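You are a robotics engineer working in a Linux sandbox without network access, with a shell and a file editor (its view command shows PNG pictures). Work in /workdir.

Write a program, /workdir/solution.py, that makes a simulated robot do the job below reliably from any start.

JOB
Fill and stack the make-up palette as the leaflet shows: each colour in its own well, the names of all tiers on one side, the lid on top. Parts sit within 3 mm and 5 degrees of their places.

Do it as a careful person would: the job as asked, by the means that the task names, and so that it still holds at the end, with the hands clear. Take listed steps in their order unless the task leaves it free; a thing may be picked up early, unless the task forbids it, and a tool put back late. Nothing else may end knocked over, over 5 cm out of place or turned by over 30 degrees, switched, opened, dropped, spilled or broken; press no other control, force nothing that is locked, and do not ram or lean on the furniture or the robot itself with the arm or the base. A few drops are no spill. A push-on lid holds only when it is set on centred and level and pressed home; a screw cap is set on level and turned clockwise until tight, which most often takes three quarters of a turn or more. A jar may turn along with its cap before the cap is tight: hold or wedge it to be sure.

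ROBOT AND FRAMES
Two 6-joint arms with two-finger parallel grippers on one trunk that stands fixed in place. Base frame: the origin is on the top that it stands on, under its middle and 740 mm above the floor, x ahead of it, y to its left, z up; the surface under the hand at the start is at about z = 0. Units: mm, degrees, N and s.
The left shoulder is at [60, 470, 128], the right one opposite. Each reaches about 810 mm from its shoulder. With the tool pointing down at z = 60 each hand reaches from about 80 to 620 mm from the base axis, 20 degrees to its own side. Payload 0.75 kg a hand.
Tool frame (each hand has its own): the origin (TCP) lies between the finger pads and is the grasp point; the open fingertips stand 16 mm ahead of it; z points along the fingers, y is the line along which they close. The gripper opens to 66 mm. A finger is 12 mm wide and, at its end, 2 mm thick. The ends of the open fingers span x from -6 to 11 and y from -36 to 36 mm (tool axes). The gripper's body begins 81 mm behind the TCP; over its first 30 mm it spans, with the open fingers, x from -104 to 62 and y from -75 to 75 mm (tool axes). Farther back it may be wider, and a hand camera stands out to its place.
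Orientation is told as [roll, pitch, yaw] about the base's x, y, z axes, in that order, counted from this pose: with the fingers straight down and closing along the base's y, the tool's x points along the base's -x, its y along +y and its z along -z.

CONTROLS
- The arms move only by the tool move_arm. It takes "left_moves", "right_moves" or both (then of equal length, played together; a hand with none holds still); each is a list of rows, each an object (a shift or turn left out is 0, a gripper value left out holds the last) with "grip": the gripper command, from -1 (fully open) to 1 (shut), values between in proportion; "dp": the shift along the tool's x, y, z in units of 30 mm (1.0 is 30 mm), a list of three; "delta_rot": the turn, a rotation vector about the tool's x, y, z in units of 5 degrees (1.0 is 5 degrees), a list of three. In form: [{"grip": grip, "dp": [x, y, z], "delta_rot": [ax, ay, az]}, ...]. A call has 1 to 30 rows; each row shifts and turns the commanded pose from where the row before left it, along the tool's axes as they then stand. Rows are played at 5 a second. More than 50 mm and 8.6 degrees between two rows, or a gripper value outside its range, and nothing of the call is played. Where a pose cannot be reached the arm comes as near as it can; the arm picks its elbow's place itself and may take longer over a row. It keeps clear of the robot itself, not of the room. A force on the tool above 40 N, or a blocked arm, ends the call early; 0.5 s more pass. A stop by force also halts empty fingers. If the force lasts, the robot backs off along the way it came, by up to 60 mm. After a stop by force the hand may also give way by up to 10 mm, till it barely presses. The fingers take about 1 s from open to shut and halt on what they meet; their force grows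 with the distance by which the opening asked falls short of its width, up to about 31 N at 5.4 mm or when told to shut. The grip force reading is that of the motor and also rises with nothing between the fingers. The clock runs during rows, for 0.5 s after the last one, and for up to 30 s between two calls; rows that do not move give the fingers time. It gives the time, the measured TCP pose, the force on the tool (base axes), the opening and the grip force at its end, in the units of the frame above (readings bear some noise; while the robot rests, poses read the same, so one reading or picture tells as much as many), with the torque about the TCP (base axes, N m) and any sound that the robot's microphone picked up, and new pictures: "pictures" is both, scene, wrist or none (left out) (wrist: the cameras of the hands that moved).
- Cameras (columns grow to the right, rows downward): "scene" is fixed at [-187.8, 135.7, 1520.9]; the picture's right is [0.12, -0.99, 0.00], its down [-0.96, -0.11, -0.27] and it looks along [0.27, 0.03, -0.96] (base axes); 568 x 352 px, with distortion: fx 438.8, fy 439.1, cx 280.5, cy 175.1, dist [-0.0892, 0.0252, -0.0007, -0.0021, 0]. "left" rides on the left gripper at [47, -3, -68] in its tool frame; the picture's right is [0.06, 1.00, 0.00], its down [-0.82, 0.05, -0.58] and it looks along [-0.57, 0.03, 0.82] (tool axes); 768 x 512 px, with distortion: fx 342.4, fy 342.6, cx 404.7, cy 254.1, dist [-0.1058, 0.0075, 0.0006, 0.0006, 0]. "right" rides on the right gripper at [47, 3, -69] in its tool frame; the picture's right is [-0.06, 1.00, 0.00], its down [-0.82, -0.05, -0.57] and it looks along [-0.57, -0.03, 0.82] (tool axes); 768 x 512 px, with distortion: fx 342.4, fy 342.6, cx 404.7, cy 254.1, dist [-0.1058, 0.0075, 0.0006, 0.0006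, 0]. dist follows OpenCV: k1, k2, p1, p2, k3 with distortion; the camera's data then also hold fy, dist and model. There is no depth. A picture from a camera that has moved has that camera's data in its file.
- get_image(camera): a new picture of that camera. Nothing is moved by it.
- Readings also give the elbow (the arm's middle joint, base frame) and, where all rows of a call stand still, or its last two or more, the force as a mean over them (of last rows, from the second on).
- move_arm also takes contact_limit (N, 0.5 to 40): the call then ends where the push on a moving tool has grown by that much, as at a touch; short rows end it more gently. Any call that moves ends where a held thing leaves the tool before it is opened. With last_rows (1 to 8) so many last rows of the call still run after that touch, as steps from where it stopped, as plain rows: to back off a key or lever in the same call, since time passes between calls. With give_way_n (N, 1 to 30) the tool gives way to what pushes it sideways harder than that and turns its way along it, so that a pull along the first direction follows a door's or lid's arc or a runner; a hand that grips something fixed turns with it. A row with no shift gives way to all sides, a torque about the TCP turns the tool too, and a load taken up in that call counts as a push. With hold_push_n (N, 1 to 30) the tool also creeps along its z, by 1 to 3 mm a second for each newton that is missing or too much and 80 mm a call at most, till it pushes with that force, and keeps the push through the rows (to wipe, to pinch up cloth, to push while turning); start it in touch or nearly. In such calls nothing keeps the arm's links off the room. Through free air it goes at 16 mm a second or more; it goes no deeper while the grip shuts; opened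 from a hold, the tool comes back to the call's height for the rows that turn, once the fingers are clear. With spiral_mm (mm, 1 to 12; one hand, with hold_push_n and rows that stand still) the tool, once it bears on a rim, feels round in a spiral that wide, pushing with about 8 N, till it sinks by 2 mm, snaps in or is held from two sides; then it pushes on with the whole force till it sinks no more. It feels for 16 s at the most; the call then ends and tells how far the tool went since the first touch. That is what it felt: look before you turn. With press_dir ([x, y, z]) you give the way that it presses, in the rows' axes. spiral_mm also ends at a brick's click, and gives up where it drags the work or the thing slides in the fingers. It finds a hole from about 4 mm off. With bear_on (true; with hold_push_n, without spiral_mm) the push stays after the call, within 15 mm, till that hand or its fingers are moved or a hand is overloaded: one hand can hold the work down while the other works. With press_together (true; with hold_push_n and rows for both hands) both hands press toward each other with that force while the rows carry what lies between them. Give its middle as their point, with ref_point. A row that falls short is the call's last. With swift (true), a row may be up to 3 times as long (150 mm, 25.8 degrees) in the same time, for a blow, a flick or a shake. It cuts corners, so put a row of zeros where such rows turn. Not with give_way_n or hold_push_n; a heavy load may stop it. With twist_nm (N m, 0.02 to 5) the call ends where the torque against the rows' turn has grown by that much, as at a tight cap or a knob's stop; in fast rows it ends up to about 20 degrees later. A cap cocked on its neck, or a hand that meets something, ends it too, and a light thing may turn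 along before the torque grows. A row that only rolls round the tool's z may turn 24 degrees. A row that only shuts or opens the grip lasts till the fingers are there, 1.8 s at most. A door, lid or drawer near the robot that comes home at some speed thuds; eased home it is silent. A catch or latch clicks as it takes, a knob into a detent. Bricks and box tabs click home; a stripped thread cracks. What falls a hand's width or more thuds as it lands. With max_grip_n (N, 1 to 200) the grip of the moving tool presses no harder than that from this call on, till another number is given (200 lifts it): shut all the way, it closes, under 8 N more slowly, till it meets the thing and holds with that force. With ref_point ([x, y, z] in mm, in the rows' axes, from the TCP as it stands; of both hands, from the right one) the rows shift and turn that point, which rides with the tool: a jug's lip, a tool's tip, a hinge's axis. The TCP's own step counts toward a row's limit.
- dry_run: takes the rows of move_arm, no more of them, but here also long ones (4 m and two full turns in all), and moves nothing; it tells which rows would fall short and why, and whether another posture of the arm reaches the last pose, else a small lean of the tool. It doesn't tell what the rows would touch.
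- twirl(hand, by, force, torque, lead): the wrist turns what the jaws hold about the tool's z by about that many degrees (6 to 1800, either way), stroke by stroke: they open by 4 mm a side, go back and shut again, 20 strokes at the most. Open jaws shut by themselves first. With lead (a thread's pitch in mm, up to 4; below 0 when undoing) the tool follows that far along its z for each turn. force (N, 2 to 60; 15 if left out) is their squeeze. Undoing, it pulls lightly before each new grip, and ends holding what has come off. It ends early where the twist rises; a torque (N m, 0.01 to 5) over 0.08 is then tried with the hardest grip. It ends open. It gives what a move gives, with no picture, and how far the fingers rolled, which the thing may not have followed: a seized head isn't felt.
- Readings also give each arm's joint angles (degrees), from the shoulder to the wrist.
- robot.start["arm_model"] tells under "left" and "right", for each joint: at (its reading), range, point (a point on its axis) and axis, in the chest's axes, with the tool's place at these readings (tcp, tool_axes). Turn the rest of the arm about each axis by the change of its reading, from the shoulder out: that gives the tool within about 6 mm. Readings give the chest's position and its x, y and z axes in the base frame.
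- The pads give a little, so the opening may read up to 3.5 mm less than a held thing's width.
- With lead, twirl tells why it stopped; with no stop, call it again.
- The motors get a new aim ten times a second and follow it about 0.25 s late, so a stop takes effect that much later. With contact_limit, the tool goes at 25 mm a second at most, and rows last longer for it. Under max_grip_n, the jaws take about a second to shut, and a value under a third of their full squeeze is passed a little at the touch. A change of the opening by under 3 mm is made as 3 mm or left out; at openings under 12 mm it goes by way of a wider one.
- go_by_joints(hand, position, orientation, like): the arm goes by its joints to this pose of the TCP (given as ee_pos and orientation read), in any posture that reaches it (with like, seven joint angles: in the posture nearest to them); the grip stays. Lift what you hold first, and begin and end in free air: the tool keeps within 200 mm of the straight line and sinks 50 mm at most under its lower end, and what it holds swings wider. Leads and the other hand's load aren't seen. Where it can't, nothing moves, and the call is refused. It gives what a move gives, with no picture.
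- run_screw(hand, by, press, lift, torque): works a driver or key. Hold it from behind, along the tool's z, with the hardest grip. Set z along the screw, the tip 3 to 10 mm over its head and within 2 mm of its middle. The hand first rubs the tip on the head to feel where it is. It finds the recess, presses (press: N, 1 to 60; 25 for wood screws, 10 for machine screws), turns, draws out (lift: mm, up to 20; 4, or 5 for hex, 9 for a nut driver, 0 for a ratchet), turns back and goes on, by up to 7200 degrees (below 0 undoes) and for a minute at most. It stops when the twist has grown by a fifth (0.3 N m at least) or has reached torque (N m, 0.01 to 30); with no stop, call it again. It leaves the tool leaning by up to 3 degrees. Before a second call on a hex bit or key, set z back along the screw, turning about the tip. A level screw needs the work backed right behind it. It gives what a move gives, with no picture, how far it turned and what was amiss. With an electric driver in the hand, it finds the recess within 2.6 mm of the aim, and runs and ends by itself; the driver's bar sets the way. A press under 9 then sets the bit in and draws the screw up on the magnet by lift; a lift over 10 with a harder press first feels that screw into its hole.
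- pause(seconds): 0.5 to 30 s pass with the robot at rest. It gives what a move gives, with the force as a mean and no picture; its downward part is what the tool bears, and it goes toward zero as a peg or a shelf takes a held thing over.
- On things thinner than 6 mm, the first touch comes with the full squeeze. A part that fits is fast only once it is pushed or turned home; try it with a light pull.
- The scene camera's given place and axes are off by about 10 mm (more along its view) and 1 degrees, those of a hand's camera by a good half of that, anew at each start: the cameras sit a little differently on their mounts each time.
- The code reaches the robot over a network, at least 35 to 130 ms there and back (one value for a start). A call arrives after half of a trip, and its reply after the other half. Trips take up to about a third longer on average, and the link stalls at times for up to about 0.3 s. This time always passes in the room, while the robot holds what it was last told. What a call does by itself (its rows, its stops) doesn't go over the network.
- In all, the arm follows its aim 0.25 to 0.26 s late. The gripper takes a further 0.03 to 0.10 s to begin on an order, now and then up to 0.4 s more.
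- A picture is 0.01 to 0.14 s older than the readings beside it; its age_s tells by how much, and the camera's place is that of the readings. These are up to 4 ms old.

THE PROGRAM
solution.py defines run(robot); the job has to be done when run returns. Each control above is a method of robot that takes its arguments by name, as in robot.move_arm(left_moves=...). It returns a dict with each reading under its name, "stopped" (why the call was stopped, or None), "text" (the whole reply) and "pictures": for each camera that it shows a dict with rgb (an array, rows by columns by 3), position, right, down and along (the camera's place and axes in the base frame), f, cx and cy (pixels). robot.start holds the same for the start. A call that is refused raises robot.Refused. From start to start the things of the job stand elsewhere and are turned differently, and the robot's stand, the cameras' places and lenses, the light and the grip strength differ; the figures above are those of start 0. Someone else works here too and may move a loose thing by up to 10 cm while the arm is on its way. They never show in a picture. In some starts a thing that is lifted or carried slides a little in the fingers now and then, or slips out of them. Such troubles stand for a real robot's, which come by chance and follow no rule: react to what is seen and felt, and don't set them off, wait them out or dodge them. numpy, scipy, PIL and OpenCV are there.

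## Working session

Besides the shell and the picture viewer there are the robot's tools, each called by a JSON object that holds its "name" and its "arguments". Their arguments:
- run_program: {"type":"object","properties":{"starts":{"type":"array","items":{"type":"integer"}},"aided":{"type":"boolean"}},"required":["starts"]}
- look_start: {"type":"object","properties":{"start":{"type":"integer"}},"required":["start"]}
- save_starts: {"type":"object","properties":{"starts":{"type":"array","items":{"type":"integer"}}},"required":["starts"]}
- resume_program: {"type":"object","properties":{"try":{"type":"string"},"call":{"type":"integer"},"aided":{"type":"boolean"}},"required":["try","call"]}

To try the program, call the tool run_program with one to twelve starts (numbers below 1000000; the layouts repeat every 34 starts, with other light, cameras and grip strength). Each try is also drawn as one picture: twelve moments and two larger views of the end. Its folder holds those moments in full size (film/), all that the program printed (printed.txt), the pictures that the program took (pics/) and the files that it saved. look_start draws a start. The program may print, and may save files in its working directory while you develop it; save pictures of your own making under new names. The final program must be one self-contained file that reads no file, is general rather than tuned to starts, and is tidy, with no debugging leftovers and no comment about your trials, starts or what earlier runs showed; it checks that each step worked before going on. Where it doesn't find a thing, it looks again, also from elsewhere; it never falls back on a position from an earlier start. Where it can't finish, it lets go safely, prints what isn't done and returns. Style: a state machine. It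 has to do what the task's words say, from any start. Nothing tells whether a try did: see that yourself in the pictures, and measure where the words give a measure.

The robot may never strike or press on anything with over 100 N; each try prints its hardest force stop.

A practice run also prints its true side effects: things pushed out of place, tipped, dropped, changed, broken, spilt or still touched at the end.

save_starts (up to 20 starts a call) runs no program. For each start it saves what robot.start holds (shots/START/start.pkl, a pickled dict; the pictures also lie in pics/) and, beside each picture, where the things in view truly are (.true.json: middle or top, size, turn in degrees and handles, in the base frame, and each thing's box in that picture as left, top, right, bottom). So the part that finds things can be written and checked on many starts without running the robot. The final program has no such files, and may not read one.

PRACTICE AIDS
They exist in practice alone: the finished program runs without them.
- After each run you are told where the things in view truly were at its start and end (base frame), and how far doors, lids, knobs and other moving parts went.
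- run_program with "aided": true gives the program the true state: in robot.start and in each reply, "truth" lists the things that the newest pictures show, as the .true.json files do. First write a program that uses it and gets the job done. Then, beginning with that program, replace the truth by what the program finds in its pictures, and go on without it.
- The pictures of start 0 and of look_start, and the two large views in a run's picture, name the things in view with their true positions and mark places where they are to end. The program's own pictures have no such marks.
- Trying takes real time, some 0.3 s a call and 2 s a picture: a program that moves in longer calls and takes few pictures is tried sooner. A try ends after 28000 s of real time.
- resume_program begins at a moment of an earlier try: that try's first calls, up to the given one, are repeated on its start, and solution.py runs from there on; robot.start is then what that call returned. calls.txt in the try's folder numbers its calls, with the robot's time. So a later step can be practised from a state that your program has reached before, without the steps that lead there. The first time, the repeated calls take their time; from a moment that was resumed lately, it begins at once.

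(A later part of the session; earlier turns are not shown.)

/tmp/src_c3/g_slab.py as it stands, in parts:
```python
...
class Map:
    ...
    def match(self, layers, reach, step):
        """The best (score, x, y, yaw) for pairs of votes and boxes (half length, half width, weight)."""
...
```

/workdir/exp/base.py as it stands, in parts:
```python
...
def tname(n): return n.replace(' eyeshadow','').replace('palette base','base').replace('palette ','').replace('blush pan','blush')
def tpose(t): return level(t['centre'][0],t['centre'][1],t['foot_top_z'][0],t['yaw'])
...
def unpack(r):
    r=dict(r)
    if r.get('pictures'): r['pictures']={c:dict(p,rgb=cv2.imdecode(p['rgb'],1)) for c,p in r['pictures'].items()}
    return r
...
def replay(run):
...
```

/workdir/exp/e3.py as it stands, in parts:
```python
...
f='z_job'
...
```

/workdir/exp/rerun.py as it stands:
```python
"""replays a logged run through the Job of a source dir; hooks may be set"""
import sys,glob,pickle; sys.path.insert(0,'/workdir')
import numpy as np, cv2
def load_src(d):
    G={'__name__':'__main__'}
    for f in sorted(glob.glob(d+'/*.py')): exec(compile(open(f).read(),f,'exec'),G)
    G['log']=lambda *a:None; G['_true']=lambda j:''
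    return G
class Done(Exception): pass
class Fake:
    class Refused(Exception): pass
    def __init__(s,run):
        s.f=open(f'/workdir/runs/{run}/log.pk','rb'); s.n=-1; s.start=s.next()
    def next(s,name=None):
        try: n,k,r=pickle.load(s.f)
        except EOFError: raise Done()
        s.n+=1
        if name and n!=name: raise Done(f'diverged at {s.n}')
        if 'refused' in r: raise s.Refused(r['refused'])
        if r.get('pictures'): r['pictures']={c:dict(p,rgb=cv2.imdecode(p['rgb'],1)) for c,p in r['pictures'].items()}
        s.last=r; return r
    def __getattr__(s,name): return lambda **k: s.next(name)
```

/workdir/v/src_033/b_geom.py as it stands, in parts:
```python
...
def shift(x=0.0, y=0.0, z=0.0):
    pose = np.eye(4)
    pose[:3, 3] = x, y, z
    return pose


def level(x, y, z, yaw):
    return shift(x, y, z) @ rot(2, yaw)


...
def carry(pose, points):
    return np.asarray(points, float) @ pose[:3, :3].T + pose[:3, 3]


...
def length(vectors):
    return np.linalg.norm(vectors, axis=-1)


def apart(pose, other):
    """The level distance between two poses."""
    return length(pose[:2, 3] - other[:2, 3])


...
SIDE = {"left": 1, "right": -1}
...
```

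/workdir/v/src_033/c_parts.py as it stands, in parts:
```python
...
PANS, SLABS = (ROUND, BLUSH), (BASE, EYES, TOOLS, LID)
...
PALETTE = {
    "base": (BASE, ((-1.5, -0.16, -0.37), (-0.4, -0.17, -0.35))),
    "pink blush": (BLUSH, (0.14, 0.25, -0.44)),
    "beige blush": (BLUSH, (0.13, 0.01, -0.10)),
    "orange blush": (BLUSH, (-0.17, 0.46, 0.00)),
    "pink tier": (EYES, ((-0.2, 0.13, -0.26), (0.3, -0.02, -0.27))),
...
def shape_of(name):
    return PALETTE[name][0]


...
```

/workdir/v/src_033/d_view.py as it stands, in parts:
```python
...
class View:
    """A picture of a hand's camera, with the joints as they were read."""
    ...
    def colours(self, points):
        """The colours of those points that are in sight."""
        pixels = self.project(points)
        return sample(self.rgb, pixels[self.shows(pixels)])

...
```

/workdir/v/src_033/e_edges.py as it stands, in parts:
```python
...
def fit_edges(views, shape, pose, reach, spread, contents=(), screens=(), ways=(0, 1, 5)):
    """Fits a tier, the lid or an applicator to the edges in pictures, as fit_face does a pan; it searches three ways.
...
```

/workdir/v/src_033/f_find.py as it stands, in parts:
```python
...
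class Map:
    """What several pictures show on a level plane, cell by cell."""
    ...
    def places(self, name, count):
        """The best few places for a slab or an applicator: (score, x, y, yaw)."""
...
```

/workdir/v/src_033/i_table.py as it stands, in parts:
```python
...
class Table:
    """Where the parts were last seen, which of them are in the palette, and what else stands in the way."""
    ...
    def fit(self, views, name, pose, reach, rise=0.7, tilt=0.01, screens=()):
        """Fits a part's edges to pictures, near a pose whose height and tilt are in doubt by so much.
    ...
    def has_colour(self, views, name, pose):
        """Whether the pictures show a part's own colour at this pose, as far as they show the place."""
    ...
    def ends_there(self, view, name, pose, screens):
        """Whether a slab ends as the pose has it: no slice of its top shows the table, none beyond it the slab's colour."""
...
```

View /workdir/v/a.png

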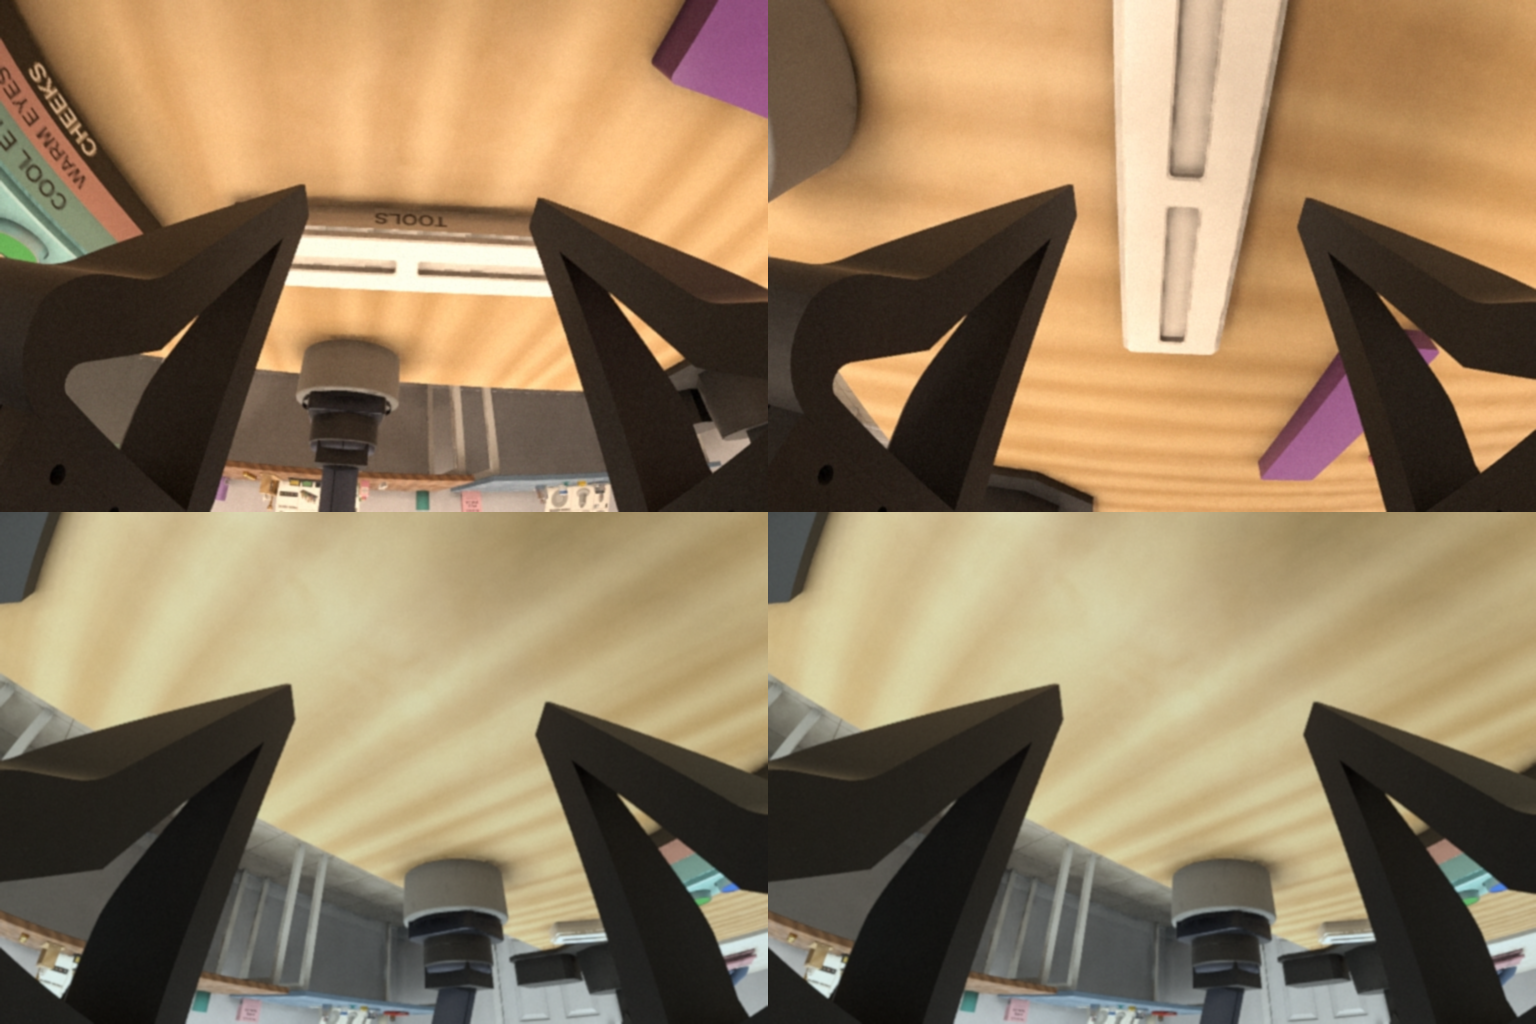

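```bash
cd /workdir && cat src/f_find.py; head -14 runs/033_start127/out.txt | cut -c1-120; sed -n '/SEARCH white tier \[call 302/,+3p' runs/033_start127/out.txt; grep -n "GRASP@\|silver" runs/033_start127/out.txt | head -30 | cut -c1-150
```

```text
# ----------------------------------------------------------------------------------- finding parts

LEGIBLE = 0.035                                 # lettering that is surely a name


def plain_patches(view):
    """The small plain patches of a picture: the pixels of their borders, and their colours."""
    slope = view.slopes()
    for limit in (0.1, 0.16, 0.28, 0.5):
        plain = cv2.morphologyEx(np.uint8((slope < limit) & (view.free > 0)), cv2.MORPH_OPEN, np.ones((3, 3)))
        count, labels, boxes, _ = cv2.connectedComponentsWithStats(plain, connectivity=4)
        for label in range(1, count):
            left, top, wide, high, area = boxes[label]
            if 60 < area < 40000:
                window = np.s_[max(top - 4, 0):top + high + 4, max(left - 4, 0):left + wide + 4]
                patch = np.uint8(labels[window] == label)
                grown = cv2.dilate(patch, cv2.getStructuringElement(cv2.MORPH_ELLIPSE, (5, 5)))
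                border = max(cv2.findContours(grown, cv2.RETR_EXTERNAL, cv2.CHAIN_APPROX_NONE)[0], key=len)[:, 0]
                border = border + np.array([window[1].start, window[0].start], float)
                if view.shows(border).mean() > 0.9:
                    yield border, np.median(view.rgb[window][patch > 0], 0)


def pan_within(view, border):
    """The shape of a pan whose top has this border in the picture, and its pose; or two Nones."""
    eye, height = view.camera[:3, 3], ROUND.size[2]
    points = view.on_plane(border, height)
    if length(points - eye).max() > min(560.0, 3.0 * eye[2]):
        return None, None
    flat = np.float32(points[:, :2])
    middle, (long, short), yaw = cv2.minAreaRect(flat)
    if long < short:
        long, short, yaw = short, long, yaw + 90
    fill = cv2.contourArea(flat) / max(long * short, 1.0)
    if long < 1.25 * short and 0.72 < fill < 0.87:
        shape = ROUND
    elif 1.35 * short < long < 2.0 * short and fill > 0.85:
        shape = BLUSH
    else:
        return None, None
    top = eye + (np.r_[middle, height] - eye) * shape.face[0] / long
    return shape, level(*top - [0, 0, height], yaw)


@dataclass
class Pan:
    """A pan in a picture; gaps tells how unlike each part's colour it is."""
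    view: View
    shape: Shape
    pose: np.ndarray
    gaps: dict

    def names(self):
        """What it may be, the likeliest first."""
        names = sorted((name for name in PALETTE if shape_of(name) is self.shape), key=self.gaps.get)
        return [name for name in names if self.gaps[name] < min(1.4, self.gaps[names[0]] + 0.35)]

    def at(self, z):
        """Its pose, moved along the line of sight till its underside is at this height."""
        height = self.shape.size[2]
        top = self.view.on_plane(self.view.project(carry(self.pose, [0, 0, height])), z + height)
        return level(*top[:2], z, yaw_of(self.pose))

    def among_wood(self):
        around = carry(self.at(0), self.shape.outline(16.0))
        return self.view.is_wood(self.view.colours(around)).sum() >= 0.3 * len(around)


def gaps_of(view, rgb):
    return {name: float(view.gap(rgb, colour)) for name, (_, colour) in PALETTE.items()}


def pans_in(view, highest=0.0):
    """The pans in a picture that lie no higher than highest, as their size tells."""
    eye, pans = view.camera[:3, 3], []
    for border, rgb in plain_patches(view):
        shape, pose = pan_within(view, border)
        if shape and -0.3 * eye[2] < pose[2, 3] < highest + 0.2 * eye[2]:
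            pan = Pan(view, shape, pose, gaps_of(view, rgb))
            if pan.names() and all(apart(other.at(0), pan.at(0)) > 8 for other in pans):
                pan.pose, share = fit_face([view], shape, pose, 2.5, (3, 3, 10, 3, 3, 5))
                if share > 0.75:
                    pans.append(pan)
    return pans


def lettering(view, pose):
    """How strong the fine pattern is where a tier would have its name; 0 if that is out of sight."""
    along, up = np.meshgrid(np.arange(-24, 24, 0.5), np.arange(5.5, 11, 1.0))
    pixels = view.project(carry(pose, np.stack([along, np.full_like(along, -BASE.size[1] / 2), up], -1)))
    grey = np.log(sample(view.rgb, pixels).mean(2) + 20)
    return np.median((np.abs(grey - cv2.blur(grey, (13, 1))) * view.shows(pixels)).mean(0))


class Map:
    """What several pictures show on a level plane, cell by cell."""

    CELL = 3.0

    def __init__(self, views, z, low=(-90.0, -640.0), high=(780.0, 780.0)):
        self.low = np.array(low)
        xs, ys = (np.arange(a, b, self.CELL) for a, b in zip(low, high))
        self.points = np.stack(np.broadcast_arrays(xs[None], ys[:, None], z), -1)
        self.layers = []
        for view in views:
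            slant = (view.camera[2, 3] - z) / length(self.points - view.camera[:3, 3])
            near = slant > 0.35
            pixels = view.project(self.points[near])
            shown = view.shows(pixels)
            near[near] = shown
            self.layers.append((view, near, slant[near] ** 2, sample(view.rgb, pixels[shown])))

    def votes(self, test):
        """From -1 where no picture passes the test to 1 where all do; 0 where none shows the cell."""
        votes, weights = np.zeros((2, *self.points.shape[:2]), np.float32)
        for view, cells, weight, rgb in self.layers:
            votes[cells] += np.where(test(view, rgb), weight, -weight)
            weights[cells] += weight
        return votes / (weights + 0.02)

    def coloured(self, colour):
        return self.votes(lambda view, rgb: (view.gap(rgb, colour) < 1.3) & ~view.is_wood(rgb))

    def places(self, name, count):
        """The best few places for a slab or an applicator: (score, x, y, yaw)."""
        own, wood = self.coloured(PALETTE[name][1]), self.votes(View.is_wood)
        if shape_of(name) is APPLICATOR:
            return self._match([(own, (0, 0), (20, 4.6), 0.3), (self.coloured(SPONGE), (28, 99), (38, 4.6), 0.4),
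                                (own, (42, 9), (48, 15), -0.15), (wood, (42, 9), (48, 15), 0.15)], 51, 5.0, count)
        return self._match([(own, (0, 0), (99, 26), 0.5),
                            (own, (103, 30), (112, 39), -0.25), (wood, (103, 30), (112, 39), 0.25)], 120, 3.0, count)

    def _match(self, frames, reach, step, count):
        """frames are votes, the inner and outer half sizes of the area in which they count, and a weight."""
        grid = np.meshgrid(*[np.arange(-reach, reach + 1, self.CELL)] * 2)
        best, yaws = np.full((2, *self.points.shape[:2]), -1.0)
        for yaw in np.arange(0, 180, step):
            along, across = np.abs(np.einsum("ij,jkl->ikl", rot(2, -yaw)[:2, :2], grid))
            score = 0
            for votes, inner, outer, weight in frames:
                kernel = np.float32((along < outer[0]) & (across < outer[1]) & ~((along < inner[0]) & (across < inner[1])))
                score = score + cv2.filter2D(votes, -1, kernel * weight / kernel.sum(), borderType=cv2.BORDER_CONSTANT)
            yaws[score > best] = yaw
            best = np.maximum(best, score)
        found = []
        for _ in range(count):
            cell = np.unravel_index(best.argmax(), best.shape)
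            found.append((best[cell], *self.points[cell][:2], yaws[cell]))
            best[length(self.points - self.points[cell]) < reach / 3] = -1
        return found
SURVEY base [call 0]
  calibration [(array([0.25, 0.54]), np.float64(0.99), array([ 0.29,  0.22,  0.28,  0.36,  0.21,  0.28, -5.05, -4.2 ,  2
  found base [228.19 -30.66  -1.24] 28.2
  found pink tier [ 81.74 182.79  -0.79] 137.7
  found teal tier [315.1  198.65  -1.19] 72.5
  found white tier [ 81.45 182.98  -0.31] 137.7
  found first applicator [ 377.9  -111.23   -0.31] 103.9
  found second applicator [ 481.47 -448.08   -0.33] 120.4
  found lid [ 375.56 -336.6     0.24] 96.3
  missing set() front 573.0
CHOOSE base [call 38]
READ_NAME base [call 38]
  sight base [227.85 -30.7   -1.01] 28.7 moved [-0.32  0.13  0.23] tilt 0.0 q 0.55 True
  lettering {0: np.float32(0.1435117)}
SEARCH white tier [call 302]
white tier: it is nowhere to be seen
CHOOSE white tier [call 343]
SEARCH white tier [call 343]
270:PREPARE silver pan [call 213]
272:APPROACH silver pan [call 213]
273:  sight silver pan [ 520.82 -374.59    0.97] 144.3 moved [ 0.11 -0.12  0.97] tilt 0.0 q 0.78 True
274:GRASP silver pan [call 216]
275:  sight silver pan [ 520.49 -374.63    0.32] 157.9 moved [ 0.27  0.19 -0.65] tilt 0.0 q 0.19 False
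276:silver pan: the silver pan is not where it was
277:CHOOSE silver pan [call 217]
278:SEARCH silver pan [call 217]
279:  found silver pan [ 521.32 -374.68    0.  ] 86.6
280:CHOOSE silver pan [call 219]
281:PREPARE silver pan [call 220]
283:APPROACH silver pan [call 220]
284:  sight silver pan [ 520.46 -374.94    0.23] 148.7 moved [0.65 0.62 0.23] tilt 0.0 q 0.97 True
285:GRASP silver pan [call 221]
286:  sight silver pan [ 520.55 -375.1     0.42] 158.2 moved [-0.16  0.11  0.19] tilt 0.0 q 0.47 False
287:silver pan: the silver pan is not where it was
288:CHOOSE silver pan [call 222]
289:SEARCH silver pan [call 222]
290:  found silver pan [ 520.86 -375.03    0.  ] 57.1
291:CHOOSE silver pan [call 223]
292:PREPARE silver pan [call 224]
294:APPROACH silver pan [call 224]
295:  sight silver pan [ 520.73 -375.05    0.38] 148.0 moved [0.1  0.08 0.38] tilt 0.0 q 1.0 True
296:GRASP silver pan [call 225]
297:  sight silver pan [ 520.69 -375.05    0.57] 148.4 moved [0.04 0.01 0.19] tilt 0.0 q 1.0 True
300:INSPECT silver pan [call 228]
301:LIFT silver pan [call 228]
302:ALIGN silver pan [call 229]
305:LOWER silver pan [call 230]
311:RELEASE silver pan [call 236]
```

```bash
cd /workdir && cat > exp/qdist.py <<'E'
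import sys,glob,re,numpy as np,collections
Q=collections.defaultdict(list)
for d in sorted(sum((glob.glob(f'/workdir/runs/{p}*') for p in sys.argv[1:]),[])):
    for l in open(d+'/out.txt'):
        m=re.match(r'([A-Z_]+) (.*) \[call (\d+)\]',l)
        if m: st=m[1]
        m=re.match(r'  sight (.*?) \[.* q (\S+) (\w+)',l)
        if m and ('tier' in m[1] or m[1] in('base','lid') or 'applic' in m[1]): Q[m[1].split()[-1] if 'applic' in m[1] else m[1],st].append(float(m[2]))
for k in sorted(Q): print(k,len(Q[k]),np.percentile(Q[k],[0,5,25,50,90]).round(2))
E
python3 exp/qdist.py 030 031 032 033; cat exp/hooksight2.py exp/ends_c.py; ls -la v/sight2* | head -30; du -sh runs; df -h . | tail -1
```

```text
('applicator', 'APPROACH') 56 [0.57 0.59 0.64 0.68 0.75]
('applicator', 'GRASP') 63 [0.58 0.61 0.68 0.71 0.78]
('base', 'ALIGN') 108 [0.31 0.59 0.7  0.73 0.78]
('base', 'CHECK') 80 [0.43 0.61 0.68 0.73 0.78]
('base', 'READ_NAME') 43 [0.35 0.57 0.6  0.62 0.68]
('lid', 'APPROACH') 30 [0.82 0.83 0.85 0.85 0.86]
('lid', 'GRASP') 30 [0.82 0.84 0.85 0.85 0.86]
('pink tier', 'ALIGN') 152 [0.59 0.62 0.66 0.68 0.75]
('pink tier', 'APPROACH') 24 [0.59 0.62 0.68 0.71 0.75]
('pink tier', 'CHECK') 115 [0.62 0.63 0.67 0.69 0.73]
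('pink tier', 'GRASP') 24 [0.59 0.63 0.68 0.7  0.74]
('pink tier', 'READ_NAME') 36 [0.57 0.58 0.6  0.62 0.66]
('teal tier', 'ALIGN') 143 [0.54 0.61 0.66 0.69 0.74]
('teal tier', 'APPROACH') 24 [0.66 0.67 0.69 0.71 0.74]
('teal tier', 'CHECK') 119 [0.62 0.65 0.67 0.7  0.74]
('teal tier', 'GRASP') 24 [0.66 0.66 0.67 0.71 0.75]
('teal tier', 'READ_NAME') 41 [0.55 0.59 0.61 0.63 0.66]
('white tier', 'ALIGN') 79 [0.32 0.46 0.64 0.7  0.76]
('white tier', 'APPROACH') 33 [0.39 0.4  0.49 0.67 0.72]
('white tier', 'CHECK') 46 [0.55 0.66 0.68 0.7  0.73]
('white tier', 'GRASP') 25 [0.62 0.64 0.66 0.68 0.73]
('white tier', 'READ_NAME') 35 [0.12 0.43 0.56 0.62 0.7 ]
exec(open('/workdir/exp/rerun.py').read())
import io,contextlib
src=sys.argv[1]
for run in sys.argv[2:]:
    G=load_src(src); R=Fake(run); G['REC']=R
    Table=G['Table']; rec=[]; sg=Table.sight; Job=G['Job']; ch=Job.choose; tabs=[]; View=G['View']; vi=View.__init__
    def init(s,arm,reply): vi(s,arm,reply); s.n=R.n
    View.__init__=init
    def sight(s,views,name,screens=()):
        before=s.poses[name].copy(); ok=sg(s,views,name,screens)
        if G['shape_of'](name) not in G['PANS']: rec.append(dict(run=run,state=sys._getframe(1).f_code.co_name,n=[v.n for v in views],name=name,before=before,after=s.poses[name].copy(),ok=ok,seated=list(s.seated),poses=dict(s.poses),screens=[([n for n in G['PALETTE'] if G['shape_of'](n) is a][0],p) for a,p in screens]))
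        return ok
    def choose(s):
        if not tabs: tabs.append(1); pickle.dump(dict(s.table.__dict__),open(f'/workdir/v/table_{run}.pkl','wb')); pickle.dump({a.hand:a.errors for a in s.arms},open(f'/workdir/v/err_{run}.pkl','wb'))
        return ch(s)
    Table.sight=sight; Job.choose=choose
    with contextlib.redirect_stdout(io.StringIO()):
        try: Job(R).run()
        except Done as e: print(e,file=sys.stderr)
    pickle.dump(rec,open(f'/workdir/v/sight2_{run}.pkl','wb')); print(run,R.n,len(rec),flush=True)
from base import *
import base
rng=np.random.default_rng(0); res=[]
base.log=lambda *a:None
for run in sys.argv[1:]:
    L,arms=replay(run)
    for r in pickle.load(open(f'../v/sight2_{run}.pkl','rb')):
        name=r['name']; shape=shape_of(name)
        if shape not in SLABS or (run=='032_start102' and 44<r['n'][0]<93): continue
        views=[viewat(L,arms,n) for n in r['n']]
        screens=[(shape_of(n),p) for n,p in r['screens']]
        pitch=60 if shape is BASE else 36.5 if shape is EYES else 94
        for d in (0,pitch*rng.choice([-1,1]),rng.uniform(15,100)*rng.choice([-1,1])):
            if d and not r['ok']: continue
            tb=Table.__new__(Table); tb.seated=r['seated']; tb.poses=dict(r['poses']); tb.put(name,r['before']@shift(d))
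            ok=tb.sight(views,name,screens); res.append((r['state'],d!=0,ok))
            if not d and not (ok and r['ok']): print(run,r['n'],r['state'],name,'was',r['ok'],'now',ok)
for st in sorted({r[0] for r in res}): print(st,*[np.mean([r[2] for r in res if r[:2]==(st,b)]).round(3) for b in (False,True)])
-rw-r--r-- 1 agent agent 116753 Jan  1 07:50 v/sight2_030_start12.pkl
-rw-r--r-- 1 agent agent 114967 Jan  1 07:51 v/sight2_030_start27.pkl
-rw-r--r-- 1 agent agent 110011 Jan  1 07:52 v/sight2_030_start28.pkl
-rw-r--r-- 1 agent agent 120341 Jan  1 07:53 v/sight2_031_start29.pkl
-rw-r--r-- 1 agent agent 117954 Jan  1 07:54 v/sight2_031_start30.pkl
-rw-r--r-- 1 agent agent 114933 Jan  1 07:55 v/sight2_031_start32.pkl
-rw-r--r-- 1 agent agent  26274 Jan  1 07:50 v/sight2_032_start102.pkl
-rw-r--r-- 1 agent agent 129151 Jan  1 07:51 v/sight2_032_start104.pkl
-rw-r--r-- 1 agent agent 113374 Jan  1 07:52 v/sight2_032_start106.pkl
-rw-r--r-- 1 agent agent 110029 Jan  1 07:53 v/sight2_032_start117.pkl
-rw-r--r-- 1 agent agent 125133 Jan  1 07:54 v/sight2_032_start118.pkl
-rw-r--r-- 1 agent agent 120049 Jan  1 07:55 v/sight2_032_start120.pkl
9.8G	runs
/dev/vda        252G   14G   68G  17% /
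```

```bash
cd /workdir && ls runs | tr '\n' ' ' | tail -c 900; ls v/err_* | wc -l; cat > exp/surv_c.py <<'E'
from base import *
from base import _log
import base
base.log=lambda *a:None
for run in sys.argv[1:]:
    t0=time.time()
    L,arms=replay(run); views=[]; T={}
    for t in L[0][2].get('truth',[]): T[tname(t['name'])]=t
    for n,k,r in L[1:]:
        for t in r.get('truth',[]): T.setdefault(tname(t['name']),t)
        views+=[View(arms[h],unpack(r)) for h in (r.get('pictures') or ()) if h in SIDE]
        if len(views)==32: break
    del L
    tb=Table.__new__(Table); tb.poses={}; tb.seated=['base']; M=Map(views,19); out=[]
    for name in PALETTE:
        shape=shape_of(name)
        if shape not in SLABS: continue
        for score,x,y,yaw in M.places(name,3):
            if score<0.2: continue
            pose=level(x,y,0,yaw)
            marks = carry(pose, np.outer(np.linspace(-0.4, 0.4, 5), [shape.size[0], 0, 0]))
            near = sorted(views, key=lambda view: length(view.camera[:3, 3] - pose[:3, 3]) / (len(view.colours(marks)) + 0.1))
            fits=[tb.fit(near[:2],name,pose@shift(a),5.0) for a in (0,-9,9,-18,18)]
            p,sh=max(fits,key=lambda f:f[1])
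            who=min(T,key=lambda n:apart(tpose(T[n]),p)); d=apart(tpose(T[who]),p)
            out.append((name,score,who,d,apart(tpose(T[who]),pose),fits[0][1],sh,tb.has_colour(near[:2],name,p),[tb.ends_there(v,name,p,()) for v in near[:2]],
              [round(fit_edges(near[:2],s,p,2.0,[2,2,.7,.01,.01,2])[1],2) for s in SLABS]))
    pickle.dump(out,open(f'../v/surv_{run}.pkl','wb')); print(run,round(time.time()-t0),flush=True)
E
cd exp; R=($(ls ../runs | grep -E '^0(28|3[0-3])_')); n=${#R[@]}; echo $n
export OMP_NUM_THREADS=1 OPENBLAS_NUM_THREADS=1
(timeout 570 python3 surv_c.py ${R[@]:0:n/2} > ../v/s1.txt 2>&1 &) ; timeout 570 python3 surv_c.py ${R[@]:n/2} > ../v/s2.txt 2>&1; cat ../v/s1.txt ../v/s2.txt | tr '\n' ' '
```

```text
015_start10 015_start11 015_start12 015_start13 015_start3 015_start6 015_start7 015_start8 022_start13 022_start14 022_start3 022_start8 023_start15 023_start16 023_start17 023_start18 023_start19 023_start20 024_start17 024_start21 024_start22 024_start23 024_start24 024_start25 025_start13 025_start17 025_start23 025_start24 025_start3 025_start8 026_start0 026_start1 026_start2 026_start4 027_start1 028_start1 028_start10 028_start5 028_start6 028_start7 028_start9 029_start1 030_start1 030_start11 030_start12 030_start26 030_start27 030_start28 031_start14 031_start29 031_start30 031_start31 031_start32 031_start33 032_start102 032_start104 032_start106 032_start117 032_start118 032_start120 033_start102 033_start121 033_start122 033_start123 033_start124 033_start127 42
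30
028_start1 15 028_start10 30 028_start5 29 028_start6 30 028_start7 30 028_start9 29 030_start1 28 030_start11 30 030_start12 17 030_start26 33 030_start27 15 031_start31 30 031_start32 14 031_start33 14 032_start102 15 032_start104 14 032_start106 14 032_start117 14 032_start118 14 032_start120 14 033_start102 31 033_start121 29 033_start122 33 033_start123 31 033_start124 15 033_start127 17 
```

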